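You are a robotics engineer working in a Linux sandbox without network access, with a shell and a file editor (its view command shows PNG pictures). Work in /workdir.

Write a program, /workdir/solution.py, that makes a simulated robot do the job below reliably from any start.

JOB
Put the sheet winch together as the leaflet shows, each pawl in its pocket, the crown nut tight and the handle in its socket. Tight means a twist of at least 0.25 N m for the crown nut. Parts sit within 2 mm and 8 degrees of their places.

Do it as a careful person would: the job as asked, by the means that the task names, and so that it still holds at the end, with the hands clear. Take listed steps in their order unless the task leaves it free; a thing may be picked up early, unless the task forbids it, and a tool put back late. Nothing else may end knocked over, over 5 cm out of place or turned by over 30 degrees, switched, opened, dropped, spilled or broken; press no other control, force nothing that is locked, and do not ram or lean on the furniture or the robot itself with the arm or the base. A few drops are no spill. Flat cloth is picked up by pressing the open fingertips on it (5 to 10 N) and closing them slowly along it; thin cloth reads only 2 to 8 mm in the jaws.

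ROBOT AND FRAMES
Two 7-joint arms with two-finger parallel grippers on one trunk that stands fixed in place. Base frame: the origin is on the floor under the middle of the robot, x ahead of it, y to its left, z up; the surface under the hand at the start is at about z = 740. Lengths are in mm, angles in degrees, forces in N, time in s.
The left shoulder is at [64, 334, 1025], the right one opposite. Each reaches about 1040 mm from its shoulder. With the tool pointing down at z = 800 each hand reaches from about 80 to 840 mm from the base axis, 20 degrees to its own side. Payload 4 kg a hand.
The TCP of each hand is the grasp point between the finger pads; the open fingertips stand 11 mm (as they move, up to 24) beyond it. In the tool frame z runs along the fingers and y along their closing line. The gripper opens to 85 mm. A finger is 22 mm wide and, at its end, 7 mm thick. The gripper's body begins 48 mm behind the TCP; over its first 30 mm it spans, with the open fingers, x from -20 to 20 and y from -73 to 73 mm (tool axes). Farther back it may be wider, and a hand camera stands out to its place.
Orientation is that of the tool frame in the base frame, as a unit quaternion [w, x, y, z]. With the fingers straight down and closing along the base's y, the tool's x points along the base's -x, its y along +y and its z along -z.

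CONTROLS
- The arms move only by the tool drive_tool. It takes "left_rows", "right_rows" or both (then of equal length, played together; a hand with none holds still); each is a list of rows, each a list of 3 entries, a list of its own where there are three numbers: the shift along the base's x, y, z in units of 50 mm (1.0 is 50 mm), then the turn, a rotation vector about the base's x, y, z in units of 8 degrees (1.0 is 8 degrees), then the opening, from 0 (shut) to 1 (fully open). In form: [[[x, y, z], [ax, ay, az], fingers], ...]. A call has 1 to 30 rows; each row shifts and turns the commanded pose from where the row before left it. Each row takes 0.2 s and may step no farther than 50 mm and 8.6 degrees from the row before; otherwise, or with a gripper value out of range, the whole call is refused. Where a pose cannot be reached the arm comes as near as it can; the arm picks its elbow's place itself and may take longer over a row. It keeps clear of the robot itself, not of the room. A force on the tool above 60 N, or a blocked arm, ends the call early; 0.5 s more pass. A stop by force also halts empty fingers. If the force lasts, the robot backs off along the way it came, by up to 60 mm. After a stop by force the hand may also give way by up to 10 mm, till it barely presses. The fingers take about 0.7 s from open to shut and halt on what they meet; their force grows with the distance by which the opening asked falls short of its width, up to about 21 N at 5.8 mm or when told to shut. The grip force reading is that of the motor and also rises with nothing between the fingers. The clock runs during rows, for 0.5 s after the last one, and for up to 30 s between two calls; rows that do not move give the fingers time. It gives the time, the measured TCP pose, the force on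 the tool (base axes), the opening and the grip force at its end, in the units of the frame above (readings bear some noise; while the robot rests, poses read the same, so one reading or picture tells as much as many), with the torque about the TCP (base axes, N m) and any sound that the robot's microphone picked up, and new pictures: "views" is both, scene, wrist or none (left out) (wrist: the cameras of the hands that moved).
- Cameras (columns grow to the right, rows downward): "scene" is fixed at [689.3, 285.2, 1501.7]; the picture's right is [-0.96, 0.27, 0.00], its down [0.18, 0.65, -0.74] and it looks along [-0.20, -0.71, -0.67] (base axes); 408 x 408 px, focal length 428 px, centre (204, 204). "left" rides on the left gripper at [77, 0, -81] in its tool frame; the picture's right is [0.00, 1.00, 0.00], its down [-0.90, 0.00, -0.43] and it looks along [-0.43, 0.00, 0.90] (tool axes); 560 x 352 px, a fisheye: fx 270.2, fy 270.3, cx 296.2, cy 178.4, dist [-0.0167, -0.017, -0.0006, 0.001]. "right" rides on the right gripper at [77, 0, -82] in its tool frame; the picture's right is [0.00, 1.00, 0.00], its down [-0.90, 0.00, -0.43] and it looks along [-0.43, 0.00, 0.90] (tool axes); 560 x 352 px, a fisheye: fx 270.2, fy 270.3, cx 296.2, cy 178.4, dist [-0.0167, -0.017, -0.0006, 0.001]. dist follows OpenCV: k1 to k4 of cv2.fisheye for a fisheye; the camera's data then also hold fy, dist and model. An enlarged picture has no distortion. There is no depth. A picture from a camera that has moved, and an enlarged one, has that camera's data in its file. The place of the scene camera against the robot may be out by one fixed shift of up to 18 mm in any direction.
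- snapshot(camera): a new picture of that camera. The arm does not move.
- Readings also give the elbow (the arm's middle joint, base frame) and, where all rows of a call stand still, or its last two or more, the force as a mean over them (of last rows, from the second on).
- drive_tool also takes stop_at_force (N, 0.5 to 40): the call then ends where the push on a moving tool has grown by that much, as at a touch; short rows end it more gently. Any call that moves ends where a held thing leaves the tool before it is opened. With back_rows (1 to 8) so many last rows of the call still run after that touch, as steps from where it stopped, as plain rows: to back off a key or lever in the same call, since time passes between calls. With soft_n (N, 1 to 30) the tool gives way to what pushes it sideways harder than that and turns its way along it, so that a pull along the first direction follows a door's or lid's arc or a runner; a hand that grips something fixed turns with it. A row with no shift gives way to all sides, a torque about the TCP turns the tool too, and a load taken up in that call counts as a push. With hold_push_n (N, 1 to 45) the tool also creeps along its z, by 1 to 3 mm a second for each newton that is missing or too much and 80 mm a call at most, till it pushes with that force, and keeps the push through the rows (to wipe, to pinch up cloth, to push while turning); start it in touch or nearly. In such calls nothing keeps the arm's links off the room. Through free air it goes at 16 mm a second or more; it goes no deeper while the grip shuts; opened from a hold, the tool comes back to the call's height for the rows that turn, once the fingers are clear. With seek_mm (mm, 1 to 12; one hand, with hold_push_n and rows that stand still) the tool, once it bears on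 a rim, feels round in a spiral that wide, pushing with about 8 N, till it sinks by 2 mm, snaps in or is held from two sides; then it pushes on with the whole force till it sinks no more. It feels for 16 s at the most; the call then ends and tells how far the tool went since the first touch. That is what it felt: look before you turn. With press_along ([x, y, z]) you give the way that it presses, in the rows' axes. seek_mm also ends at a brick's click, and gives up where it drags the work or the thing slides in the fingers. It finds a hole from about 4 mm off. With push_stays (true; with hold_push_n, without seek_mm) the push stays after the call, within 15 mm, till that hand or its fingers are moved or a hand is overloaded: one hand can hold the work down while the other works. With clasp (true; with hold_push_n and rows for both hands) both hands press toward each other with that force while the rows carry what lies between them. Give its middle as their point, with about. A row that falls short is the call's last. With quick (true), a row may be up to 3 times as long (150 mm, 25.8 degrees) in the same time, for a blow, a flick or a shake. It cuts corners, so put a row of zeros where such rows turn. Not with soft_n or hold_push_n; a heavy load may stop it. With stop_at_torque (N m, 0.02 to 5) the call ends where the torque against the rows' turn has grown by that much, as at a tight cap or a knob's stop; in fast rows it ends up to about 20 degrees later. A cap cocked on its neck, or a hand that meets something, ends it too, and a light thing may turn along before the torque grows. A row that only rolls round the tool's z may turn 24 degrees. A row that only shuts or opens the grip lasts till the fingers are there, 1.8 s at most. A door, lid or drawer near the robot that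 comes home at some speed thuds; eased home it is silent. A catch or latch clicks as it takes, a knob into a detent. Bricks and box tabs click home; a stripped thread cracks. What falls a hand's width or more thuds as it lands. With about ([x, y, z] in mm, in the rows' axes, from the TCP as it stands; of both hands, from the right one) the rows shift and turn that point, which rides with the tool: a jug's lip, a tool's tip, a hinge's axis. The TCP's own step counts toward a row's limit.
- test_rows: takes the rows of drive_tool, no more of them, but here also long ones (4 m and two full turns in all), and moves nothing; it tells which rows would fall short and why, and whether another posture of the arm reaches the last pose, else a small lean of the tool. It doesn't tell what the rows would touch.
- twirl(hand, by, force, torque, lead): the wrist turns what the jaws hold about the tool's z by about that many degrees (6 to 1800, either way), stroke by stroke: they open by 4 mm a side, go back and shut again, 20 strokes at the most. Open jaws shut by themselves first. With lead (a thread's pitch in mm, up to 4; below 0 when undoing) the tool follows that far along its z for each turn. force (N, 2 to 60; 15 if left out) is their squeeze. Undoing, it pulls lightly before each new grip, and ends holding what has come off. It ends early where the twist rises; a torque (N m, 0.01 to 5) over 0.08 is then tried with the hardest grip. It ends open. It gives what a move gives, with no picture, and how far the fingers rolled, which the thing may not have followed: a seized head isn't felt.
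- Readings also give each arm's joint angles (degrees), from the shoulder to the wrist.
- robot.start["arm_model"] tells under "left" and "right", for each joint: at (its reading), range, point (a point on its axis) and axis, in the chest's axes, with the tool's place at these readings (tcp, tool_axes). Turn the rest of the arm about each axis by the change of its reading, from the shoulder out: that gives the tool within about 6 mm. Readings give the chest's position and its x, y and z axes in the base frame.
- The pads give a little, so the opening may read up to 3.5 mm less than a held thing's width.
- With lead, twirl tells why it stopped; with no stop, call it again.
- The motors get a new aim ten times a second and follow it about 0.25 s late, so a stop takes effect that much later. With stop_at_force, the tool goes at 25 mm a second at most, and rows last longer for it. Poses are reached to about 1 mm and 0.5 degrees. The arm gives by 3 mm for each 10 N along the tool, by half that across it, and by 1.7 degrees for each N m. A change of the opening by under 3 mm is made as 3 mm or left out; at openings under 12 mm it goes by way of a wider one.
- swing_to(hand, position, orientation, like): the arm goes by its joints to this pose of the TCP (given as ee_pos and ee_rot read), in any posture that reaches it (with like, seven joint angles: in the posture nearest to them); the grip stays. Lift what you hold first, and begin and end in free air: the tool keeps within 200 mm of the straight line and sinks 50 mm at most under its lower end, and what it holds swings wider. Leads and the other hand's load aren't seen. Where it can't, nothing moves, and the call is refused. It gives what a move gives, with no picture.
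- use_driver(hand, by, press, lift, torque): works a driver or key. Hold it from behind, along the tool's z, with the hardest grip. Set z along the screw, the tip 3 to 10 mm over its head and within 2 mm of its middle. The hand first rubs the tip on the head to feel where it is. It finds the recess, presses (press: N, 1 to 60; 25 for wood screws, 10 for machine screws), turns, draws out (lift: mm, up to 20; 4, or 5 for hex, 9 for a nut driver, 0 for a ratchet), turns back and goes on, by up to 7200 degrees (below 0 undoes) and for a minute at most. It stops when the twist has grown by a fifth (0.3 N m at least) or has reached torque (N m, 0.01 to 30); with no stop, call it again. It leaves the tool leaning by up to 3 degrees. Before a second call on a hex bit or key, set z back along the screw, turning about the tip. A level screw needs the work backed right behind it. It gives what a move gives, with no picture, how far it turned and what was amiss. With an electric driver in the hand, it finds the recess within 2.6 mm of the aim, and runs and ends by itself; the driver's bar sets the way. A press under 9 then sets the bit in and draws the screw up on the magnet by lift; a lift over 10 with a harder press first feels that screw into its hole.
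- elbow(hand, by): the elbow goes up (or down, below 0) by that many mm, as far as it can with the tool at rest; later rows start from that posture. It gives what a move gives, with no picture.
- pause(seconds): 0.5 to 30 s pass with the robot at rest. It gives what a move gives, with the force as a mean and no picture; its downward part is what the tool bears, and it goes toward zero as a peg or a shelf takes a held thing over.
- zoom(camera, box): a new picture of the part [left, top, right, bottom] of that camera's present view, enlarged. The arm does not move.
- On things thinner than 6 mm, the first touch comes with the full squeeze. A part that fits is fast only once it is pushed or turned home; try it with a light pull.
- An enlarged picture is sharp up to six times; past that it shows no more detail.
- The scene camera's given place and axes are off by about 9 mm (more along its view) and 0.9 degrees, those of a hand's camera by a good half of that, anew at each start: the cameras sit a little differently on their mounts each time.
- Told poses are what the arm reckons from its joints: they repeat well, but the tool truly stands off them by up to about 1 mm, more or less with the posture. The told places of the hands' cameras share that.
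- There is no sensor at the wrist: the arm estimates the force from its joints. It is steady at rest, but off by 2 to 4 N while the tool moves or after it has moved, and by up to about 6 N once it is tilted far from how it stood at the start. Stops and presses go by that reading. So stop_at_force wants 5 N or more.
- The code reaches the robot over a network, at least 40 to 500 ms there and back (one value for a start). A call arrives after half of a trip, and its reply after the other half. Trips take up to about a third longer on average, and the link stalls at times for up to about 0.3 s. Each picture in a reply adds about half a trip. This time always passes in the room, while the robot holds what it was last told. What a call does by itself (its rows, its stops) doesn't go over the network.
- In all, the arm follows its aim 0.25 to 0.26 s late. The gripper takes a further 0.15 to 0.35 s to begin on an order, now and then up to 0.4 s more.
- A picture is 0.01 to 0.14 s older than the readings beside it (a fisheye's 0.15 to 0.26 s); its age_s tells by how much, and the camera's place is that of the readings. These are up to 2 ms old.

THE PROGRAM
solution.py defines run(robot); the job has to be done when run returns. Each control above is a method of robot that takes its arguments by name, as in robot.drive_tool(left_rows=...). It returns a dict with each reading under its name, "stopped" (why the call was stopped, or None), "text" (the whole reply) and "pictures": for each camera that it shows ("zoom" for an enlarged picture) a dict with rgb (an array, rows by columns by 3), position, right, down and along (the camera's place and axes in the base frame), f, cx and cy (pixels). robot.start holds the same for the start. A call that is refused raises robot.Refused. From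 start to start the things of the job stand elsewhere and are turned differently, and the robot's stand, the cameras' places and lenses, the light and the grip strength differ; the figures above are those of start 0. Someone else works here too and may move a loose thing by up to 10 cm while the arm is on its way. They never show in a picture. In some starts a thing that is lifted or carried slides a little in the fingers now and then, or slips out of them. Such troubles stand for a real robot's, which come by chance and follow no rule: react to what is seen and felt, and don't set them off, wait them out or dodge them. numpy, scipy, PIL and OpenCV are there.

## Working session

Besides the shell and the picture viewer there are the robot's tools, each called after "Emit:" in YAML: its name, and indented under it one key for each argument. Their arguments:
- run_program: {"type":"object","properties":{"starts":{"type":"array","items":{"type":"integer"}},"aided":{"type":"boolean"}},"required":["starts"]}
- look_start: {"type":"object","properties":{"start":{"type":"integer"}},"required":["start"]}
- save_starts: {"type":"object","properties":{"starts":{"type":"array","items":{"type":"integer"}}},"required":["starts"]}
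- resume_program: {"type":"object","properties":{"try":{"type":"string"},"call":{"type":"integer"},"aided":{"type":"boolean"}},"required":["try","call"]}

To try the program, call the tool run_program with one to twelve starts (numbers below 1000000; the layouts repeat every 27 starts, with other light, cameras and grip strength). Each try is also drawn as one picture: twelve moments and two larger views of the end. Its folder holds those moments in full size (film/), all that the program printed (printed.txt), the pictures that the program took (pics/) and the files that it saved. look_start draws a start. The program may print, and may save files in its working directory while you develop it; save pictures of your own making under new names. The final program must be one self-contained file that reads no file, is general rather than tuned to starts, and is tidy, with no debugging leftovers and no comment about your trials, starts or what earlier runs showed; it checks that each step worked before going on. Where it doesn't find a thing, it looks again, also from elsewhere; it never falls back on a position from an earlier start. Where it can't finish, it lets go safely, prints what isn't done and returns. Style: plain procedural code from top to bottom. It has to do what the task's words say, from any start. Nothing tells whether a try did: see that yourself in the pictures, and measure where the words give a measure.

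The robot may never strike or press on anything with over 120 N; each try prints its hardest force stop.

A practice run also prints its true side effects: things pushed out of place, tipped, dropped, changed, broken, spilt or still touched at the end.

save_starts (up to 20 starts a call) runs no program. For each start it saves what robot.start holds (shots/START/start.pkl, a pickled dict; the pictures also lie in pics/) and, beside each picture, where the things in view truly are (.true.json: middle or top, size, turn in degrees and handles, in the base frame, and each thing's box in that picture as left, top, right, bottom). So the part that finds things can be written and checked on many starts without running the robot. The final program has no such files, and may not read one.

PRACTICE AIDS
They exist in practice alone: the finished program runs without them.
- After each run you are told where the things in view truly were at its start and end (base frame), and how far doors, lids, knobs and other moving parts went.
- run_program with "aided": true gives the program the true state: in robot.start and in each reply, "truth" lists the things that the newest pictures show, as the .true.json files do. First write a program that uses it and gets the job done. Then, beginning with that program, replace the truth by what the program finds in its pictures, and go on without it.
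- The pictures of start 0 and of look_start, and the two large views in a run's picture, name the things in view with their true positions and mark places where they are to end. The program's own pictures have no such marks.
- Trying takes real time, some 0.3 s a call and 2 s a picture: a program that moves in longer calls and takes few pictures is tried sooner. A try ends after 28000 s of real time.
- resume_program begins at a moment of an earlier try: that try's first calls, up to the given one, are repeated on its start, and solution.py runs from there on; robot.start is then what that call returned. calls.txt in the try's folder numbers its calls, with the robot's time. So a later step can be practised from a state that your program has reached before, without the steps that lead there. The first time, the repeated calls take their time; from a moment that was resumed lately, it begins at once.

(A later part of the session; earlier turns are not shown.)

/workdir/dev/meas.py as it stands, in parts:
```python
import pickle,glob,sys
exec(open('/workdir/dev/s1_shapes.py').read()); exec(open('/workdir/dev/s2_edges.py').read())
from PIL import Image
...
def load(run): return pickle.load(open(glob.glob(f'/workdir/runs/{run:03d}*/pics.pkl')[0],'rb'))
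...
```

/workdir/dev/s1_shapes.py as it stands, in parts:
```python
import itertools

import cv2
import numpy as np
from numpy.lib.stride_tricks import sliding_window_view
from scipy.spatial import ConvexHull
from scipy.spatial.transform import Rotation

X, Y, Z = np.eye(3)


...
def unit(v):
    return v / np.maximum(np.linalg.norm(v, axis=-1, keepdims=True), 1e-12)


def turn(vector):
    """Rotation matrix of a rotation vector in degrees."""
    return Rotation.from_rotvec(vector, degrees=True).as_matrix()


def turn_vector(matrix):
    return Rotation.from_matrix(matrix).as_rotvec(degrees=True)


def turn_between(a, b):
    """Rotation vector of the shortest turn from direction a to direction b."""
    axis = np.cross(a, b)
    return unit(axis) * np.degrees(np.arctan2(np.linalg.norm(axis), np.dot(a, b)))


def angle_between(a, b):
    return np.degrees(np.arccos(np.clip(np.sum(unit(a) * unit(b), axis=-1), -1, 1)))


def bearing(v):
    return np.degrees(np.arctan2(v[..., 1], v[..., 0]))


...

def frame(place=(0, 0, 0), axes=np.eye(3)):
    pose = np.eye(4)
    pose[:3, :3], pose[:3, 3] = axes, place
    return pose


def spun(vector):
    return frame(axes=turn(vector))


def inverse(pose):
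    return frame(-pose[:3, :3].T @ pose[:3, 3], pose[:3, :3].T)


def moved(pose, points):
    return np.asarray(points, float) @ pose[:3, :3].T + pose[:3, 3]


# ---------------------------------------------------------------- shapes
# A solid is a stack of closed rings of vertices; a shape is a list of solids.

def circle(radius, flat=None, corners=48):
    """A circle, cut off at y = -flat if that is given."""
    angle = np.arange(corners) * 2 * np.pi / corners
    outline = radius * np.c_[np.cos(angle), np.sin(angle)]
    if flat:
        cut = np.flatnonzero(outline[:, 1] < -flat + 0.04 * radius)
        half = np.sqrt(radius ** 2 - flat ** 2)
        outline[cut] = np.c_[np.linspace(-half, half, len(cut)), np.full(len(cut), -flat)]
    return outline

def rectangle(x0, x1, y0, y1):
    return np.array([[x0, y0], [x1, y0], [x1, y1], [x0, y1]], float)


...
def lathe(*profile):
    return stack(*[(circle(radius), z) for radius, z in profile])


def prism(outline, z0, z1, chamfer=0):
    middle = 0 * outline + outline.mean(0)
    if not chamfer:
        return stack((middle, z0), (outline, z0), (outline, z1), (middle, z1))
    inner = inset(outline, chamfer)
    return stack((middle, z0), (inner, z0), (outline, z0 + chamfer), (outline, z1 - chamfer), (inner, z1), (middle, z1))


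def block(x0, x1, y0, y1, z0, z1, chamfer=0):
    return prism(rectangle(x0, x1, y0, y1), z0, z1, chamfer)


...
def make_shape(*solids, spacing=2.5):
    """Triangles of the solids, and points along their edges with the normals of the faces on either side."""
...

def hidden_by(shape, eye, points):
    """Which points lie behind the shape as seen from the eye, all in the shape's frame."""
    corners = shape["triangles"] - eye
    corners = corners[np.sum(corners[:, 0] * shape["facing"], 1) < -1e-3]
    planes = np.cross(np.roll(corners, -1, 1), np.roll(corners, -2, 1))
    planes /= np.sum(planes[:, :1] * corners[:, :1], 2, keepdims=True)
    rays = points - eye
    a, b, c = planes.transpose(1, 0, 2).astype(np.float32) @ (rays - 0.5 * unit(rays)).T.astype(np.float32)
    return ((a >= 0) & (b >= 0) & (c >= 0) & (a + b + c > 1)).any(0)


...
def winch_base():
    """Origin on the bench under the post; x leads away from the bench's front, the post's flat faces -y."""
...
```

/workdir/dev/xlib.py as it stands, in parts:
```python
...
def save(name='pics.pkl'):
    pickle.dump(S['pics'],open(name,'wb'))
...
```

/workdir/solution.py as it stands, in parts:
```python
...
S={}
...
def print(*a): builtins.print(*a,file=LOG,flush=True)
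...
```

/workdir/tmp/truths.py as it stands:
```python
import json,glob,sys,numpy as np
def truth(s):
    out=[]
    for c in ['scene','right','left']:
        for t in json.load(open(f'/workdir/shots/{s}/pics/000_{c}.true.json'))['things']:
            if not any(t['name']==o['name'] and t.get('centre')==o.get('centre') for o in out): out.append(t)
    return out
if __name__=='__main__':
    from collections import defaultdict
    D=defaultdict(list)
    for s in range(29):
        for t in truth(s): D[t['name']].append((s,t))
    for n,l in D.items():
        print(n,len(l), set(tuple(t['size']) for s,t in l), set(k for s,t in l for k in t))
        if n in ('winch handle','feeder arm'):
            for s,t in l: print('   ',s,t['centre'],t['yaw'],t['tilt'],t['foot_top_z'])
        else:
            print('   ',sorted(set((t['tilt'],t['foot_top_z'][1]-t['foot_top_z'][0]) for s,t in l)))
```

```bash
cd /workdir; python3 - <<'EOF'
s=open('dev/s1_shapes.py').read()
s=s.replace('''import itertools

import cv2
import numpy as np
from numpy.lib.stride_tricks import sliding_window_view
from scipy.spatial import ConvexHull
''','''import itertools
from functools import lru_cache
from types import SimpleNamespace

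import cv2
import numpy as np
from numpy.lib.stride_tricks import sliding_window_view
from scipy.sparse import csr_matrix
from scipy.spatial import ConvexHull, cKDTree
''')
s=s.replace('''def frame(place=(0, 0, 0), axes=np.eye(3)):
    pose = np.eye(4)
    pose[:3, :3], pose[:3, 3] = axes, place
    return pose
''','''def frame(place=(0, 0, 0), axes=np.eye(3)):
    """A pose as a 4 x 4 matrix, or an array of them."""
    pose = np.zeros(np.broadcast_shapes(np.shape(place)[:-1], np.shape(axes)[:-2]) + (4, 4))
    pose[..., :3, :3], pose[..., :3, 3], pose[..., 3, 3] = axes, place, 1
    return pose
''')
s=s.replace('''def moved(pose, points):
    return np.asarray(points, float) @ pose[:3, :3].T + pose[:3, 3]
''','''def moved(pose, points):
    return np.asarray(points, float) @ pose[:3, :3].T + pose[:3, 3]


def swept(poses, points):
    """The points at each of an array of poses."""
    return points @ np.swapaxes(poses[..., :3, :3], -1, -2) + poses[..., None, :3, 3]


def size(v):
    return np.linalg.norm(v, axis=-1)


def times(amounts, direction):
    return np.multiply.outer(np.asarray(amounts, float), direction)
''')
s=s.replace('''def hidden_by(''','''def surface(shape, spacing):
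    """Points all over the shape, about that far apart."""
    corners = shape["triangles"]
    area = size(np.cross(corners[:, 1] - corners[:, 0], corners[:, 2] - corners[:, 0])) / 2
    corners = np.repeat(corners, np.ceil(5 * area / spacing ** 2).astype(int), 0)
    shares = np.random.default_rng(0).dirichlet(np.ones(3), len(corners))
    points = np.r_[shape["vertices"], shape["points"][shape["crease"]], np.einsum("ni,nij->nj", shares, corners)]
    return points[np.unique(np.floor(points / spacing) @ [1, 2 ** 12, 2 ** 24], return_index=True)[1]]


def hidden_by(''')
s+='''

def winch_drum():
    return make_shape(lathe((20.95, 10), (45, 10), (45, 0), (49, 0), (49, 11), (31, 24), (29, 29.5), (29, 56), (28, 57),
                            (20.95, 57), (20.95, 10)))


def roller_bearing():
    return make_shape(lathe((16.6, 0), (19.9, 0), (20.5, 0.7), (20.5, 21.3), (19.9, 22), (16.6, 22), (16.1, 21.4),
                            (16.1, 0.6), (16.6, 0)))


def winch_spindle():
    return make_shape(lathe((0, 0), (6.2, 0), (7, 0.8), (7, 75), (9.3, 75), (10, 75.7), (10, 96.2), (9.2, 97), (6.95, 97),
                            (6.15, 96.2), (6.15, 80), (0, 80)))


def racks():
    """The two wooden racks that are screwed down beside the base, in the base's frame."""
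    return make_shape(block(80, 140, 138, 400, 0, 7), block(91, 121, 160, 200, 7, 36), block(81, 139, 266, 284, 7, 17),
                      block(81, 139, 351, 369, 7, 17), block(100, 140, -400, -130, 0, 7),
                      block(100, 140, -168, -132, 7, 39), block(100, 140, -238, -202, 7, 27),
                      block(100, 140, -380, -360, 7, 27))


def slab(half, *corners):
    """A convex outline in y and z, drawn out along x."""
    corners = np.array(corners, float)
    return prism(corners[ConvexHull(corners).vertices], -half, half)[..., [2, 0, 1]]


def leaflet_stand():
    return make_shape(moved(spun(-90 * Z), slab(200, (0, 0), (145, 275), (290, 0))), spacing=5)


def finger_reach(width):
    """How far the fingertips stand beyond the TCP at an opening."""
    return np.sqrt(57.5 ** 2 - (width / 2 - 5.7) ** 2) - 33


@lru_cache(maxsize=None)
def gripper(width):
    """The hand at an opening: its shape, and points on it with the room that each needs around it."""
    side, tip = width / 2, finger_reach(width)
    pad = [block(-11, 11, side, side + 8, tip - 37.5, tip), block(-7.5, 7.5, side + 8, side + 14, tip - 37.5, tip - 6)]
    links = [slab(14, (side + 1, tip - 37.5), (side + 16, tip - 32), (side + 31, tip - 47), (side + 31, tip - 58),
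                  (side / 2 + 5, tip - 58)),
             slab(19.5, (side / 2 + 5, tip - 58), (side + 31, tip - 58), (68, -65), (68, -92), (7, -84))]
    pads, links = ([moved(spun(way * Z), solid) for solid in finger for way in (0, 180)] for finger in (pad, links))
    front = links + [block(-14, 14, -42, 42, -100, -50)]
    body = [prism(circle(38, corners=12), -150, -95), block(-55, -30, -16, 16, -121, -84),
            block(60, 99, -15, 15, -118, -82), block(30, 60, -15, 15, -125, -98)]
    wrist = [block(35, 80, -46, 46, -172, -138), prism(circle(48, corners=12), -250, -150),
             prism(circle(62, corners=12), -360, -250)]
    skins = [surface(make_shape(*solids), spacing) for solids, spacing in ((pads, 2.5), (front + body, 6), (wrist, 14))]
    return dict(shape=make_shape(*pads, *front), points=np.concatenate(skins),
                room=np.repeat([0, 3, 11], list(map(len, skins))),
                coarse=surface(make_shape(*pads, *front, *body, *wrist), 12))
'''
open('dev/s1_shapes.py','w').write(s)
EOF
cat > dev/s3_motion.py <<'EOF'


# ---------------------------------------------------------------- moving the arms

class Trouble(Exception):
    """A step did not go as it should."""


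OPEN = 85.2
CAMERA = frame([76.9, 0, -81.5], turn(-25.49 * Y) @ turn(90 * Z))


def make_hand(start, name):
    model = start["arm_model"][name]
    shoulder, elbow, wrist = np.array(model["point"])[[1, 3, 5]]
    return SimpleNamespace(name=name, shoulder=np.r_[model["point"][0][:2], shoulder[2]] + start["chest position"],
                           links=(size(elbow - shoulder), size(wrist - elbow), size(model["tcp"] - wrist)),
                           camera=CAMERA, offset=np.zeros(3), reading_offset=np.zeros(3), load=None,
                           opening=min(start[name + "_gripper_width"], OPEN))


def note(job, reply):
    """Take over the readings of a reply."""
    for hand in job.hands:
        axes = Rotation.from_quat(np.roll(reply[hand.name + "_ee_rot"], -1)).as_matrix()
        hand.reading = np.array(reply[hand.name + "_ee_pos"])
        hand.tool = frame(hand.reading + hand.reading_offset + hand.offset, axes)
        hand.width = reply[hand.name + "_gripper_width"]
        hand.elbow = np.array(reply[hand.name + "_elbow"])
    return reply


def posture(hand, tools):
    """For tool poses, with the elbow on top: the arm's stretch (mm), its three wrist angles and the elbow's place."""
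    upper, fore, last = hand.links
    x, y, z, place = np.moveaxis(tools[..., :3, :], -1, 0)
    wrist = place - last * z - hand.shoulder
    stretch, out = size(wrist), unit(wrist)
    side = unit(np.cross(Z, out))
    ahead = np.clip((stretch ** 2 + fore ** 2 - upper ** 2) / (2 * stretch * fore), -1, 1)[..., None]
    forearm = ahead * out - np.sqrt(1 - ahead ** 2) * np.cross(out, side)
    twist = np.degrees(np.arctan2(np.sum(z * side, -1), np.sum(z * np.cross(side, forearm), -1)))
    roll = np.degrees(np.arctan2(np.sum(forearm * y, -1), np.sum(forearm * x, -1)))
    return stretch, twist, angle_between(forearm, z), roll, hand.shoulder + wrist - fore * forearm


def strain(hand, tools):
    """How awkward tool poses are: about 0 at ease, 1 at a joint's limit, infinite beyond."""
    stretch, twist, bend, roll, _ = posture(hand, tools)
    spare = np.array([(hand.links[0] + hand.links[1] - 8 - stretch) / 15, (stretch - 275) / 30, (110 - abs(twist)) / 25,
                      (bend - 15) / 12, (114 - bend) / 6, (158 - abs(roll)) / 25])
    return np.where(spare.min(0) > 0, np.exp(-np.maximum(spare, 0)).sum(0), np.inf)


def obstacles(job, *left_out):
    things = [thing for thing in job.things if thing.pose is not None and not any(thing is other for other in left_out)]
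    points = [moved(thing.pose, thing.kind.skin) for thing in things]
    return cKDTree(np.concatenate(points + [np.zeros((1, 3))]), balanced_tree=False)


def glide(hand, start, goal, step=45.0):
    """Poses on the straight way to the goal; the tool rolls the way round that its last joint allows."""
    lean = turn_between(start[:3, 2], goal[:3, 2])
    short = bearing((turn(lean) @ start[:3, :3]).T @ goal[:3, 0])
    for roll in (short, short - np.copysign(360, short)):
        count = int(max(size(goal[:3, 3] - start[:3, 3]), np.hypot(size(lean), roll) * 5.5) / step) + 1
        share = np.linspace(0, 1, count + 1)
        poses = frame(start[:3, 3] + times(share, goal[:3, 3] - start[:3, 3]),
                      turn(times(share, lean)) @ start[:3, :3] @ turn(times(share * roll, Z)))
        if abs(np.diff(posture(hand, poses)[3])).max() < 180:
            break
    return poses[1:]


def route(job, hand, start, goal, points, tree):
    """Corners of a way between two tool poses on which the points (tool frame) stay clear of everything, or None."""
    def room(poses):
        cloud = swept(poses, points)
        return np.minimum(tree.query(cloud, distance_upper_bound=23)[0].min(-1), cloud[..., 2].min(-1) - job.table)

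    def free(first, last, least):
        poses = glide(hand, first, last, 14)
        need = np.minimum(least + 0.1 * size(poses[:, :3, 3] - first[:3, 3]), 22)
        return (np.isfinite(strain(hand, poses[2:])).all()
                and all((room(poses[k::5]) >= need[k::5]).all() for k in range(min(5, len(poses)))))

    def ways_out(end):
        aside = np.r_[[[0, 0]], circle(70, corners=6), circle(160, corners=6)]
        poses = frame([[x, y, z] for z in (0, 40, 90, 150, 220) for x, y in aside]) @ end
        least = max(min(room(end), 22) - 2.5, 0)
        return [pose for pose in poses[np.isfinite(strain(hand, poses))] if room(pose) >= 22], least

    (outs, least_out), (ins, least_in) = ways_out(start), ways_out(goal)
    out_free = lru_cache(None)(lambda i: free(start, outs[i], least_out))
    in_free = lru_cache(None)(lambda j: free(goal, ins[j], least_in))
    pairs = sorted(itertools.product(range(len(outs)), range(len(ins))), key=lambda pair: (
        size(np.diff(np.array([start, outs[pair[0]], ins[pair[1]], goal])[:, :3, 3], axis=0)) @ [1.2, 1, 1.2]))
    for i, j in pairs:
        if out_free(i) and in_free(j) and free(outs[i], ins[j], 22):
            corners = [start, outs[i], ins[j], goal]
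            return [pose for before, pose in zip(corners, corners[1:]) if not np.allclose(before, pose)] or [goal]
    return None


def rows_along(hand, corners, step):
    poses = [hand.tool]
    for corner in corners:
        poses.extend(glide(hand, poses[-1], corner, step))
    return [[((after[:3, 3] - before[:3, 3]) / 50).tolist(), (turn_vector(after[:3, :3] @ before[:3, :3].T) / 8).tolist(),
             hand.opening / OPEN] for before, after in zip(poses, poses[1:])]


def drive(job, hand, corners, step=45.0, rest=0, **options):
    """Move through the corners; tells why the arm stopped early, if it did."""
    rows = rows_along(hand, corners, step) + [[[0, 0, 0], [0, 0, 0], hand.opening / OPEN]] * rest
    for first in range(0, len(rows), 30):
        reply = note(job, job.robot.drive_tool(**{hand.name + "_rows": rows[first:first + 30]}, **options))
        if reply["stopped"]:
            return reply["stopped"]
    return None


def travel(job, hand, goal):
    """Bring the tool to a pose round all that is known to be in the way, and let it come to rest."""
    points = np.r_[gripper(round(max(hand.width, hand.opening)))["coarse"]]
    corners = route(job, hand, hand.tool, goal, points, obstacles(job))
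    if corners is None:
        raise Trouble("no free way for the %s hand" % hand.name)
    stopped = drive(job, hand, corners, rest=3)
    if stopped or size(hand.tool[:3, 3] - goal[:3, 3]) > 6:
        raise Trouble("the %s hand did not arrive: %s" % (hand.name, stopped))


def park(job, hand):
    way = turn(np.sign(hand.shoulder[1]) * 60 * Z)
    goal = frame(hand.shoulder + way @ [400, 0, 75], way @ turn(180 * X))
    if size(hand.tool[:3, 3] - goal[:3, 3]) > 20:
        travel(job, hand, goal)


# ---------------------------------------------------------------- taking pictures

def camera_pose(picture):
    axes = np.c_[picture["right"], picture["down"], picture["along"]]
    return frame(picture["position"], Rotation.from_matrix(axes).as_matrix())


def lens_pixels(hand, points):
    """Where points show in the hand's fisheye picture."""
    lens, local = hand.lens, moved(inverse(hand.tool @ hand.camera), points)
    angle = np.minimum(np.arctan2(size(local[..., :2]), local[..., 2]), 1.4)[..., None]
    angle = angle * np.polyval([*lens["dist"][::-1], 1], angle ** 2)
    return unit(local[..., :2]) * angle * [lens["f"], lens["fy"]] + [lens["cx"], lens["cy"]]


def zoom_box(hand, points):
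    limit = np.array(hand.lens["rgb"].shape[1::-1])
    pixels = np.clip(lens_pixels(hand, points), 0, limit)
    half = int(np.clip(np.ptp(pixels, axis=0).max() / 2, 45, limit[1] / 2 - 1))
    middle = np.clip((pixels.min(0) + pixels.max(0)) / 2, half, limit - half).astype(int)
    return np.r_[middle - half, middle + half].tolist()


def ball(middle, radius):
    return middle + radius * unit(np.array([v for v in itertools.product((-1.0, 0, 1), repeat=3) if any(v)]))


def go_to_view(job, hand, target, distance, wish):
    """Bring the hand's camera to look at a point, as nearly as possible from the wished direction."""
    grid = list(itertools.product(range(0, 360, 20), range(0, 61, 10), range(0, 360, 20)))
    axes = Rotation.from_euler("ZYZ", grid, degrees=True).as_matrix()
    tools = frame(target + distance * axes[:, :, 2], axes @ turn(170 * X)) @ inverse(hand.camera)
    cost = angle_between(axes[:, :, 2], wish) / 10 + 2 * strain(hand, tools) + abs(posture(hand, tools)[3]) / 100
    tree, points = obstacles(job), gripper(round(OPEN))["coarse"]
    for tool in tools[np.argsort(cost)[:np.isfinite(cost).sum()]]:
        if tree.query(moved(tool, points), distance_upper_bound=40)[0].min() > 35:
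            return travel(job, hand, tool)
    raise Trouble("the %s hand cannot look there" % hand.name)
EOF
cat > dev/c1.py <<'EOF'


import pickle, time
def run(robot):
    log=open('log.txt','w'); pics=[]
    job=SimpleNamespace(robot=robot,things=[],table=740.,hands=[make_hand(robot.start,n) for n in ('left','right')])
    note(job,robot.start)
    for hand in job.hands: hand.lens=robot.start['pictures'][hand.name]
    def keep(r,tag,hand=None,key='zoom'):
        p=dict(r['pictures'][key]); p.update(tag=tag,cam=hand.name if hand else 'scene',truth=r.get('truth')); p['rgb']=cv2.imencode('.png',p['rgb'])[1]; pics.append(p)
        if hand: print(tag,hand.name,np.round(hand.tool[:3,3]),[np.round(v) for v in posture(hand,hand.tool)],hand.elbow,round(time.time()-t0),file=log,flush=True)
    t0=time.time()
    try:
        for hand in sorted(job.hands,key=lambda h:-abs(h.tool[1,3])): park(job,hand)
        keep(robot.snapshot(camera='scene'),'scene',key='scene')
        keep(robot.zoom(camera='scene',box=[102,102,306,306]),'scenez')
        T=[t for t in pics[0]['truth']+robot.start['truth'] if t['name']=='winch spindle'][0]
        R=turn((T['yaw']+90)*Z); bench=frame(np.r_[T['centre'][:2],740]-R@[120,-150,0],R)
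        print('bench',bench[:3,3],T['yaw']+90)
        for shape,pose,sp in ((winch_base(),bench,3),(racks(),bench,3),(leaflet_stand(),bench@frame([265,44,0]),8)):
            job.things.append(SimpleNamespace(kind=SimpleNamespace(skin=surface(shape,sp)),pose=pose))
        tiles=moved(bench,[[x,y,0] for y in (-390,-130,130,390) for x in (-80,180)])
        mid=moved(bench,[0,0,55])
        for hand in sorted(job.hands,key=lambda h:size(h.shoulder-mid)):
            toward=unit((hand.shoulder-mid)*[1,1,0])
            for k,a in enumerate((-90,0,90)):
                go_to_view(job,hand,mid,300,turn(a*Z)@toward*.8+Z)
                keep(robot.zoom(camera=hand.name,box=zoom_box(hand,ball(mid,125))),'base',hand)
                if k==1:
                    rows=rows_along(hand,[frame([500,0,0])@hand.tool],200); print(robot.test_rows(**{hand.name+'_rows':rows}),file=log)
                    rows=rows_along(hand,[frame([0,0,50])@hand.tool],200); print(robot.test_rows(**{hand.name+'_rows':rows}),file=log)
            mine=[t for t in tiles if size(t-hand.shoulder)<=min(size(t-h.shoulder) for h in job.hands)]
            fing=0
            while True:
                if fing<3:
                    keep(robot.zoom(camera=hand.name,box=zoom_box(hand,moved(hand.tool,[[x,y,z] for x in (-14,14) for y in (-56,56) for z in (-30,14)]))),'fingers',hand); fing+=1
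                if not mine: break
                tile=mine.pop(int(np.argmin([size(t-hand.tool[:3,3]) for t in mine])))
                go_to_view(job,hand,tile,430,Z)
                eye=(hand.tool@hand.camera)[:3,3]
                for t in tiles:
                    u=lens_pixels(hand,t)
                    if angle_between(eye-t,Z)<43 and (u>25).all() and (u<[535,327]).all():
                        keep(robot.zoom(camera=hand.name,box=zoom_box(hand,t+np.c_[rectangle(-150,150,-150,150),[10]*4]@R.T)),'tile',hand)
            park(job,hand)
    finally:
        pickle.dump(dict(pics=pics,bench=bench),open('data.pkl','wb'))
EOF
cat dev/s1_shapes.py dev/s2_edges.py dev/s3_motion.py dev/c1.py > solution.py
cat > tmp/fake.py <<'EOF'
"kinematic stand-in for the robot, to shake out plain bugs"
import pickle,sys,os,time,numpy as np
sys.path[:0]=['/workdir','/workdir/tmp']
import solution as S
from truths import truth
class Fake:
    Refused=RuntimeError
    def __init__(s,n):
        s.start=pickle.load(open(f'/workdir/shots/{n}/start.pkl','rb')); s.start['truth']=truth(n); s.r=dict(s.start); s.rows=0
    def drive_tool(s,**k):
        for h in('left','right'):
            for d,w,o in k.get(h+'_rows',[]):
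                assert np.linalg.norm(d)<=1 and np.linalg.norm(w)<=1.07 and 0<=o<=1; s.rows+=1
                s.r[h+'_ee_pos']=np.array(s.r[h+'_ee_pos'])+np.array(d)*50
                s.r[h+'_ee_rot']=np.roll((S.Rotation.from_rotvec(np.array(w)*8,degrees=True)*S.Rotation.from_quat(np.roll(s.r[h+'_ee_rot'],-1))).as_quat(),1)
        s.r['stopped']=None; return s.r
    def zoom(s,camera,box=None): p=s.start['pictures'][camera]; return dict(pictures={'zoom':p,camera:p},truth=[])
    snapshot=zoom
    def test_rows(s,**k): return {}
os.chdir('/workdir/tmp')
for n in map(int,sys.argv[1:]):
    t=time.time(); f=Fake(n); S.run(f); print(n,f.rows,'rows',len(open('log.txt').readlines()),round(time.time()-t,1),'s')
EOF
export OMP_NUM_THREADS=1; python3 tmp/fake.py 0 1 6 4; cat tmp/log.txt | cut -c1-200 | head -20
```

```text
bench [ 509.21320344 -481.08116908  740.        ] -45.0
0 282 rows 48 1.9 s
bench [516.08116908 474.21320344 740.        ] 45.0
1 275 rows 48 2.0 sTraceback (most recent call last):
  File "/workdir/solution.py", line 528, in run
    for hand in sorted(job.hands,key=lambda h:-abs(h.tool[1,3])): park(job,hand)
                                                                  ~~~~^^^^^^^^^^
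  File "/workdir/solution.py", line 474, in park
    travel(job, hand, goal)
    ~~~~~~^^^^^^^^^^^^^^^^^
  File "/workdir/solution.py", line 464, in travel
    raise Trouble("no free way for the %s hand" % hand.name)
solution.Trouble: no free way for the left hand

During handling of the above exception, another exception occurred:

Traceback (most recent call last):
  File "/workdir/tmp/fake.py", line 22, in <module>
    t=time.time(); f=Fake(n); S.run(f); print(n,f.rows,'rows',len(open('log.txt').readlines()),round(time.time()-t,1),'s')
                              ~~~~~^^^
  File "/workdir/solution.py", line 561, in run
    pickle.dump(dict(pics=pics,bench=bench),open('data.pkl','wb'))
                                     ^^^^^
UnboundLocalError: cannot access local variable 'bench' where it is not associated with a value
```

```bash
cd /workdir; python3 - <<'EOF'
s=open('dev/s3_motion.py').read()
a=s.index('def strain'); b=s.index('def obstacles')
s=s[:a]+'''def spare(hand, tools):
    """How far tool poses stay from each limit of the arm: 1 is ample, 0 the least to plan with, -0.5 the stop."""
    stretch, twist, bend, roll, _ = posture(hand, tools)
    return np.array([(hand.links[0] + hand.links[1] - 8 - stretch) / 15, (stretch - 275) / 30, (110 - abs(twist)) / 30,
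                     (bend - 15) / 12, (114 - bend) / 6, (158 - abs(roll)) / 30])


def strain(hand, tools):
    """How awkward tool poses are: about 0 at ease, 1 near a limit, infinite beyond."""
    left = spare(hand, tools)
    return np.where(left.min(0) > 0, np.exp(-np.maximum(left, 0)).sum(0), np.inf)


'''+s[b:]
s=s.replace("np.isfinite(strain(hand, poses[2:])).all()","spare(hand, poses).min() > limit")
s=s.replace("poses[np.isfinite(strain(hand, poses))] if","poses[spare(hand, poses).min(0) > limit + 0.1] if")
s=s.replace("    (outs, least_out), (ins","    limit = min(spare(hand, start).min(), 0) - 0.2\n    (outs, least_out), (ins")
open('dev/s3_motion.py','w').write(s)
EOF
cat dev/s1_shapes.py dev/s2_edges.py dev/s3_motion.py dev/c1.py > solution.py; export OMP_NUM_THREADS=1; python3 - <<'EOF'
import pickle, solution as S, numpy as np
for n in range(29):
    st=pickle.load(open(f'shots/{n}/start.pkl','rb'))
    job=S.SimpleNamespace(hands=[S.make_hand(st,h) for h in('left','right')]); S.note(job,st)
    print(n,[(np.round(h.tool[:3,3]).tolist(),st[h.name+'_joint angles'][4:],[round(float(v)) for v in S.posture(h,h.tool)[1:4]]) for h in job.hands])
print(job.hands[0].links)
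EOF
python3 tmp/fake.py $(seq 2 26) 2>&1 | paste - -
```

```text
0 [([456.0, -56.0, 1154.0], [1.7, 109.3, 135.5], [0, 109, -136]), ([425.0, -608.0, 1065.0], [-9.8, 82.7, -133.7], [0, 82, -143])]
1 [([390.0, 491.0, 1144.0], [-3.3, 92.2, -150.0], [0, 92, 154]), ([375.0, 32.0, 1022.0], [-1.0, 76.2, 132.2], [0, 76, 131])]
2 [([416.0, 595.0, 1045.0], [-7.3, 77.9, -136.3], [0, 77, 143]), ([374.0, 38.0, 1093.0], [0.0, 88.7, 130.6], [0, 89, 130])]
3 [([431.0, 160.0, 1133.0], [5.4, 91.6, 150.4], [0, 91, -155]), ([419.0, -188.0, 1137.0], [10.8, 92.3, 147.7], [0, 91, 159])]
4 [([434.0, 149.0, 1098.0], [10.3, 86.2, 144.6], [0, 85, -154]), ([430.0, -164.0, 1080.0], [14.5, 83.4, 141.5], [0, 82, 156])]
5 [([448.0, 308.0, 1044.0], [40.1, 89.8, 134.4], [0, 74, -177]), ([450.0, -97.0, 1070.0], [8.1, 82.9, 142.0], [0, 82, 149])]
6 [([477.0, 260.0, 1060.0], [7.1, 79.2, 163.7], [0, 79, -170]), ([447.0, -109.0, 1111.0], [9.2, 89.8, 142.3], [0, 89, 150])]
7 [([406.0, 216.0, 1115.0], [2.9, 86.7, 158.9], [0, 87, -162]), ([412.0, -204.0, 1135.0], [14.6, 92.3, 145.2], [0, 91, 160])]
8 [([390.0, 245.0, 1132.0], [28.2, 97.4, 131.8], [0, 89, -166]), ([450.0, -96.0, 1043.0], [12.2, 78.9, 138.2], [0, 78, 149])]
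9 [([421.0, 187.0, 1128.0], [7.8, 90.3, 150.7], [0, 90, -159]), ([415.0, -197.0, 1140.0], [10.2, 92.4, 149.1], [0, 92, 159])]
10 [([429.0, 166.0, 1114.0], [8.9, 88.3, 147.4], [0, 88, -156]), ([429.0, -167.0, 1085.0], [11.3, 83.4, 145.0], [0, 82, 156])]
11 [([369.0, 70.0, 1143.0], [1.0, 93.0, 139.2], [0, 93, -140]), ([405.0, -219.0, 1124.0], [20.2, 92.0, 140.6], [0, 88, 163])]
12 [([429.0, 166.0, 1064.0], [10.6, 79.7, 145.5], [0, 79, -156]), ([427.0, -170.0, 1128.0], [8.4, 90.8, 148.2], [0, 90, 156])]
13 [([465.0, 516.0, 1053.0], [-13.6, 80.5, -142.1], [0, 79, 155]), ([376.0, 3.0, 1044.0], [0.1, 78.3, 133.6], [0, 78, 134])]
14 [([458.0, 494.0, 1054.0], [-17.3, 81.0, -140.1], [0, 78, 158]), ([375.0, 36.0, 1070.0], [-2.5, 84.4, 132.9], [0, 84, 131])]
15 [([450.0, 97.0, 1119.0], [7.8, 91.7, 142.6], [0, 91, -149]), ([366.0, -279.0, 1150.0], [24.8, 99.5, 137.7], [0, 92, 171])]
16 [([362.0, 101.0, 1146.0], [-0.1, 92.7, 143.2], [0, 93, -143]), ([402.0, -224.0, 1146.0], [14.5, 93.9, 147.2], [0, 92, 163])]
17 [([440.0, 134.0, 1066.0], [13.0, 81.7, 140.5], [0, 80, -153]), ([463.0, -284.0, 1070.0], [32.9, 89.3, 140.9], [0, 80, 173])]
18 [([455.0, -71.0, 1058.0], [-1.6, 90.5, 135.6], [0, 91, -135]), ([272.0, -371.0, 1098.0], [-15.0, 89.3, -138.8], [0, 85, -169])]
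19 [([372.0, 55.0, 1147.0], [5.8, 94.5, 133.4], [0, 94, -139]), ([459.0, -291.0, 1058.0], [31.7, 86.4, 142.4], [0, 78, 174])]
20 [([431.0, 162.0, 1133.0], [7.1, 91.6, 148.8], [0, 91, -155]), ([443.0, -124.0, 1094.0], [10.5, 86.3, 142.2], [0, 85, 152])]
21 [([450.0, 94.0, 1079.0], [8.4, 84.7, 141.6], [0, 84, -149]), ([462.0, -286.0, 1088.0], [30.3, 90.8, 143.8], [0, 83, 174])]
22 [([431.0, 160.0, 1106.0], [9.0, 86.9, 146.7], [0, 86, -155]), ([431.0, -161.0, 1067.0], [13.0, 80.8, 142.7], [0, 79, 155])]
23 [([431.0, 159.0, 1088.0], [9.3, 83.9, 146.3], [0, 83, -155]), ([437.0, -145.0, 1053.0], [11.9, 78.7, 142.3], [0, 77, 154])]
24 [([434.0, 149.0, 1100.0], [7.4, 86.1, 147.4], [0, 86, -154]), ([412.0, -204.0, 1076.0], [20.7, 83.6, 138.2], [0, 80, 160])]
25 [([416.0, 197.0, 1098.0], [5.7, 84.2, 153.6], [0, 84, -160]), ([360.0, -108.0, 1150.0], [-0.1, 93.4, 143.8], [0, 93, 144])]
26 [([427.0, 171.0, 1087.0], [9.7, 83.5, 146.9], [0, 83, -157]), ([431.0, -161.0, 1080.0], [14.0, 83.3, 141.8], [0, 82, 155])]
27 [([453.0, -78.0, 1096.0], [1.0, 98.1, 133.6], [0, 98, -134]), ([426.0, -461.0, 1123.0], [-13.1, 90.5, -145.1], [0, 89, -160])]
28 [([472.0, 586.0, 1064.0], [-15.9, 85.6, -134.6], [0, 84, 148]), ([373.0, 50.0, 1057.0], [-2.0, 83.0, 131.3], [0, 83, 129])]
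(np.float64(420.80975511506387), np.float64(314.41998982253017), np.float64(309.5002100160838))
bench [587.08116908 403.21320344 740.        ] 45.0	2 242 rows 47 2.0 s
bench [ 650. -130.  740.] 0.0	3 257 rows 48 2.3 s
bench [650. -80. 740.] 0.0	4 251 rows 49 2.0 s
bench [650. -30. 740.] 0.0	5 254 rows 50 2.0 s
bench [650. -30. 740.] 0.0	6 254 rows 50 1.9 s
bench [650. -80. 740.] 0.0	7 251 rows 49 1.9 s
bench [650.  70. 740.] 0.0	8 256 rows 49 2.0 s
bench [650. -30. 740.] 0.0	9 254 rows 50 2.0 s
bench [650. -30. 740.] 0.0	10 254 rows 50 2.0 s
bench [ 650. -130.  740.] 0.0	11 274 rows 57 2.2 s
bench [650. -30. 740.] 0.0	12 254 rows 50 1.9 s
bench [516.08116908 474.21320344 740.        ] 45.0	13 242 rows 48 2.0 s
bench [551.08116908 438.21320344 740.        ] 45.0	14 246 rows 49 1.9 s
bench [ 650. -130.  740.] 0.0	15 274 rows 57 2.0 s
bench [650. -80. 740.] 0.0	16 251 rows 49 1.7 s
bench [ 650. -130.  740.] 0.0	17 257 rows 48 1.6 s
bench [ 544.21320344 -516.08116908  740.        ] -45.0	18 249 rows 48 1.5 s
bench [ 650. -130.  740.] 0.0	19 257 rows 48 1.5 s
bench [650. -30. 740.] 0.0	20 254 rows 50 1.9 s
bench [ 650. -130.  740.] 0.0	21 274 rows 57 2.0 s
bench [650. -30. 740.] 0.0	22 254 rows 50 1.8 s
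bench [650. -30. 740.] 0.0	23 254 rows 50 1.7 s
bench [ 650. -130.  740.] 0.0	24 257 rows 48 1.8 s
bench [650. -30. 740.] 0.0	25 254 rows 50 1.7 s
bench [650. -30. 740.] 0.0	26 254 rows 50 1.7 s
```

Emit:
run_program:
  starts: [27,31]
  aided: true

```text
start 27: the program ran to its end; ended at 71 s after 69 calls; force stops 0; side effects: none; picture: runs/013_start27/film.png
truly, at the start (base frame, mm): pawl middle [467.0, -287.0, 747.0], turned 0.0 degrees; pawl middle [814.0, -468.0, 747.0], turned 65.0 degrees; pawl middle [612.0, -397.0, 747.0], turned -167.0 degrees; pawl middle [772.0, -484.0, 747.0], turned 15.0 degrees; winch spindle middle [488.0, -672.0, 796.0], turned -135.0 degrees; thrust washer middle [837.0, -307.0, 759.0], turned -129.0 degrees; roller bearing middle [315.0, -466.0, 751.0], turned 125.0 degrees; bearing spacer middle [851.0, -202.0, 745.0], turned -2.0 degrees; roller bearing middle [882.0, -489.0, 751.0], turned -18.0 degrees; winch drum middle [576.0, -196.0, 768.0], turned -67.0 degrees; wide-bore jaw middle [373.0, -595.0, 748.0], turned -158.0 degrees; stripper ring middle [287.0, -655.0, 745.0], turned 148.0 degrees; crown jaw middle [197.0, -754.0, 747.0], turned -99.0 degrees; nylon washer middle [777.0, -371.0, 759.0], turned -134.0 degrees; feeder arm middle [706.0, -424.0, 767.0], turned -135.0 degrees; winch handle middle [614.0, -566.0, 781.0], turned 57.0 degrees
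truly, at the end (base frame, mm): pawl middle [467.0, -287.0, 747.0], turned 0.0 degrees; pawl middle [814.0, -468.0, 747.0], turned 65.0 degrees; pawl middle [612.0, -397.0, 747.0], turned -167.0 degrees; pawl middle [772.0, -484.0, 747.0], turned 15.0 degrees; winch spindle middle [488.0, -672.0, 796.0], turned -135.0 degrees; thrust washer middle [837.0, -307.0, 759.0], turned -129.0 degrees; roller bearing middle [315.0, -466.0, 751.0], turned 125.0 degrees; bearing spacer middle [851.0, -202.0, 745.0], turned -2.0 degrees; roller bearing middle [882.0, -489.0, 751.0], turned -18.0 degrees; winch drum middle [576.0, -196.0, 768.0], turned -67.0 degrees; wide-bore jaw middle [373.0, -595.0, 748.0], turned -158.0 degrees; stripper ring middle [287.0, -655.0, 745.0], turned 148.0 degrees; crown jaw middle [197.0, -754.0, 747.0], turned -99.0 degrees; nylon washer middle [777.0, -371.0, 759.0], turned -134.0 degrees; feeder arm middle [706.0, -424.0, 767.0], turned -135.0 degrees; winch handle middle [614.0, -566.0, 781.0], turned 57.0 degrees
bench [ 509.21320344 -481.08116908  740.        ] -45.0

start 31: the program ran to its end; ended at 70 s after 71 calls; force stops 0; side effects: none; picture: runs/013_start31/film.png
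truly, at the start (base frame, mm): pawl middle [621.0, 203.0, 747.0], turned 111.0 degrees; pawl middle [526.0, 74.0, 747.0], turned 86.0 degrees; pawl middle [665.0, 184.0, 747.0], turned -162.0 degrees; pawl middle [574.0, 232.0, 747.0], turned -142.0 degrees; winch spindle middle [770.0, -230.0, 796.0], turned -90.0 degrees; thrust washer middle [763.0, 283.0, 759.0], turned -93.0 degrees; roller bearing middle [657.0, -178.0, 751.0], turned 114.0 degrees; bearing spacer middle [890.0, 326.0, 745.0], turned -164.0 degrees; roller bearing middle [918.0, 219.0, 751.0], turned 123.0 degrees; winch drum middle [620.0, 330.0, 768.0], turned -60.0 degrees; wide-bore jaw middle [836.0, -77.0, 748.0], turned -8.0 degrees; stripper ring middle [501.0, -183.0, 745.0], turned -158.0 degrees; crown jaw middle [535.0, -396.0, 747.0], turned -174.0 degrees; nylon washer middle [760.0, 195.0, 759.0], turned -90.0 degrees; feeder arm middle [612.0, 51.0, 745.0], turned -177.0 degrees; winch handle middle [586.0, -336.0, 781.0], turned 126.0 degrees
truly, at the end (base frame, mm): pawl middle [621.0, 203.0, 747.0], turned 111.0 degrees; pawl middle [526.0, 74.0, 747.0], turned 86.0 degrees; pawl middle [665.0, 184.0, 747.0], turned -162.0 degrees; pawl middle [574.0, 232.0, 747.0], turned -142.0 degrees; winch spindle middle [770.0, -230.0, 796.0], turned -90.0 degrees; thrust washer middle [763.0, 283.0, 759.0], turned -93.0 degrees; roller bearing middle [657.0, -178.0, 751.0], turned 114.0 degrees; bearing spacer middle [890.0, 326.0, 745.0], turned -164.0 degrees; roller bearing middle [918.0, 219.0, 751.0], turned 123.0 degrees; winch drum middle [620.0, 330.0, 768.0], turned -60.0 degrees; wide-bore jaw middle [836.0, -77.0, 748.0], turned -8.0 degrees; stripper ring middle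 [501.0, -183.0, 745.0], turned -158.0 degrees; crown jaw middle [535.0, -396.0, 747.0], turned -174.0 degrees; nylon washer middle [760.0, 195.0, 759.0], turned -90.0 degrees; feeder arm middle [612.0, 51.0, 745.0], turned -177.0 degrees; winch handle middle [586.0, -336.0, 781.0], turned 126.0 degrees
bench [650. -80. 740.] 0.0
```

```bash
cd /workdir; sed -E 's/np.float64\(([^)]*)\)/\1/g' runs/013_start27/log.txt | awk '!seen[substr($0,1,40)]++' | cut -c1-700; cat > tmp/dk.py <<'EOF'
import sys,pickle,re,numpy as np,cv2
from PIL import Image, ImageDraw
P=pickle.load(open(sys.argv[1],'rb'))['pics']; pat=sys.argv[2]; cols=int(sys.argv[3]); sc=float(sys.argv[4])
L=[(i,p) for i,p in enumerate(P) if re.search(pat,p['tag'])]
W=int(560*sc); o=Image.new('RGB',(W*cols,W*((len(L)+cols-1)//cols))); d=ImageDraw.Draw(o)
for k,(i,p) in enumerate(L):
    o.paste(Image.fromarray(cv2.imdecode(p['rgb'],1)).resize((W,W),Image.LANCZOS),(k%cols*W,k//cols*W)); d.text((k%cols*W+2,k//cols*W+2),f"{i} {p['tag']} {p['f']}",fill=(255,255,0))
o.save('/workdir/tmp/m.png')
EOF
python3 tmp/dk.py runs/013_start27/data.pkl . 9 0.38
```

```text
base right [ 488. -372.  971.] [459.0, -37.0, 62.0, -2.0, array([ 207., -286., 1417.])] [ 200.1 -263.  1416.1] 11
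base right [ 432. -467.  986.] [369.0, 9.0, 34.0, -0.0, array([  72., -336., 1445.])] [  73.  -335.  1444.8] 14
{'stopped': None, 'text': 'right hand would fall short: row 3 (row 3: joint 4 at its end (1 is at the shoulder); short by 67.0 mm and 0.0 degrees; no clear posture reaches the last pose from here; it does with the tool turned by [6.0, -29.0, 5.0] degrees about the base axes)', 'right hand would fall short': 'row 3 (row 3: joint 4 at its end (1 is at the shoulder); short by 67.0 mm and 0.0 degrees; no clear posture reaches the last pose from here; it does with the tool turned by [6.0, -29.0, 5.0] degrees about the base axes)', 'truth': [{'name': 'pawl', 'centre': [467.0, -287.0, 747.0], 'size': [12.0, 23.0, 15.0], 'yaw': 0.0, 'tilt': 0, 'foot_top_z': [740.0, 755.0]}, {'name': 'pawl', 'centre'
{'stopped': None, 'text': 'every row is in reach', 'every row is in reach': '', 'truth': [{'name': 'pawl', 'centre': [467.0, -287.0, 747.0], 'size': [12.0, 23.0, 15.0], 'yaw': 0.0, 'tilt': 0, 'foot_top_z': [740.0, 755.0]}, {'name': 'pawl', 'centre': [814.0, -468.0, 747.0], 'size': [12.0, 23.0, 15.0], 'yaw': 65.0, 'tilt': 0, 'foot_top_z': [740.0, 755.0]}, {'name': 'pawl', 'centre': [612.0, -397.0, 747.0], 'size': [12.0, 23.0, 15.0], 'yaw': -167.0, 'tilt': 0, 'foot_top_z': [740.0, 755.0]}, {'name': 'pawl', 'centre': [772.0, -484.0, 747.0], 'size': [12.0, 23.0, 15.0], 'yaw': 15.0, 'tilt': 0, 'foot_top_z': [740.0, 755.0]}, {'name': 'winch spindle', 'centre': [488.0, -672.0, 796.0], 'size': [20.0
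base right [ 452. -576.  971.] [533.0, 31.0, 75.0, 9.0, array([ 194., -499., 1386.])] [ 254.  -456.9 1376. ] 16
fingers right [ 452. -576.  971.] [533.0, 31.0, 75.0, 9.0, array([ 194., -499., 1386.])] [ 254.  -456.9 1376. ] 17
tile right [ 315. -490. 1070.] [406.0, 1.0, 62.0, 3.0, array([ -15., -281., 1436.])] [ -39.1 -322.9 1434. ] 19
fingers right [ 315. -490. 1070.] [406.0, 1.0, 62.0, 3.0, array([ -15., -281., 1436.])] [ -39.1 -322.9 1434. ] 22
tile right [ 159. -651. 1071.] [428.0, 1.0, 61.0, 4.0, array([  45., -280., 1442.])] [ -14.9 -303.8 1437.9] 23
fingers right [ 159. -651. 1071.] [428.0, 1.0, 61.0, 4.0, array([  45., -280., 1442.])] [ -14.9 -303.8 1437.9] 25
tile right [ 343. -835. 1070.] [605.0, -3.0, 69.0, -11.0, array([ 154., -489., 1402.])] [ 227. -457. 1390.] 27
tile right [ 499. -674. 1072.] [588.0, 3.0, 67.0, 10.0, array([ 187., -434., 1412.])] [ 220.  -398.1 1407.9] 31
tile right [ 677. -508. 1071.] [658.0, 2.0, 75.0, 7.0, array([ 296., -402., 1366.])] [ 307.1 -368.1 1362.9] 36
tile right [ 493. -324. 1071.] [493.0, -4.0, 62.0, -15.0, array([ 107., -327., 1443.])] [ 105.8 -319.9 1443. ] 40
tile right [ 676. -158. 1070.] [654.0, -2.0, 74.0, -7.0, array([ 292., -261., 1369.])] [ 287.1 -242.  1368.1] 44
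tile right [ 804. -324. 1058.] [688.0, -4.0, 68.0, -12.0, array([ 359., -320., 1320.])] [ 360.1 -296.  1318. ] 48
base left [ 527. -342.  950.] [694.0, -39.0, 59.0, 5.0, array([ 326.,   78., 1231.])] [ 318.1   69.1 1231. ] 56
base left [ 459. -376.  966.] [661.0, -4.0, 42.0, -13.0, array([ 226.,   49., 1291.])] [ 193.    29.  1285.9] 58
{'stopped': None, 'text': 'left hand would fall short: row 1, 2, 3 (row 1: joint 4 at its end (1 is at the shoulder); short by 29.0 mm and 0.0 degrees; no clear posture reaches the last pose from here)', 'left hand would fall short': 'row 1, 2, 3 (row 1: joint 4 at its end (1 is at the shoulder); short by 29.0 mm and 0.0 degrees; no clear posture reaches the last pose from here)', 'truth': [{'name': 'pawl', 'centre': [467.0, -287.0, 747.0], 'size': [12.0, 23.0, 15.0], 'yaw': 0.0, 'tilt': 0, 'foot_top_z': [740.0, 755.0]}, {'name': 'pawl', 'centre': [814.0, -468.0, 747.0], 'size': [12.0, 23.0, 15.0], 'yaw': 65.0, 'tilt': 0, 'foot_top_z': [740.0, 755.0]}, {'name': 'pawl', 'centre': [612.0, -397
base left [ 380. -428.  949.] [703.0, 39.0, 62.0, -4.0, array([ 130.,  -38., 1216.])] [  73.   -53.  1198.1] 61
fingers left [ 380. -428.  949.] [703.0, 39.0, 62.0, -4.0, array([ 130.,  -38., 1216.])] [  73.   -53.  1198.1] 62
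```

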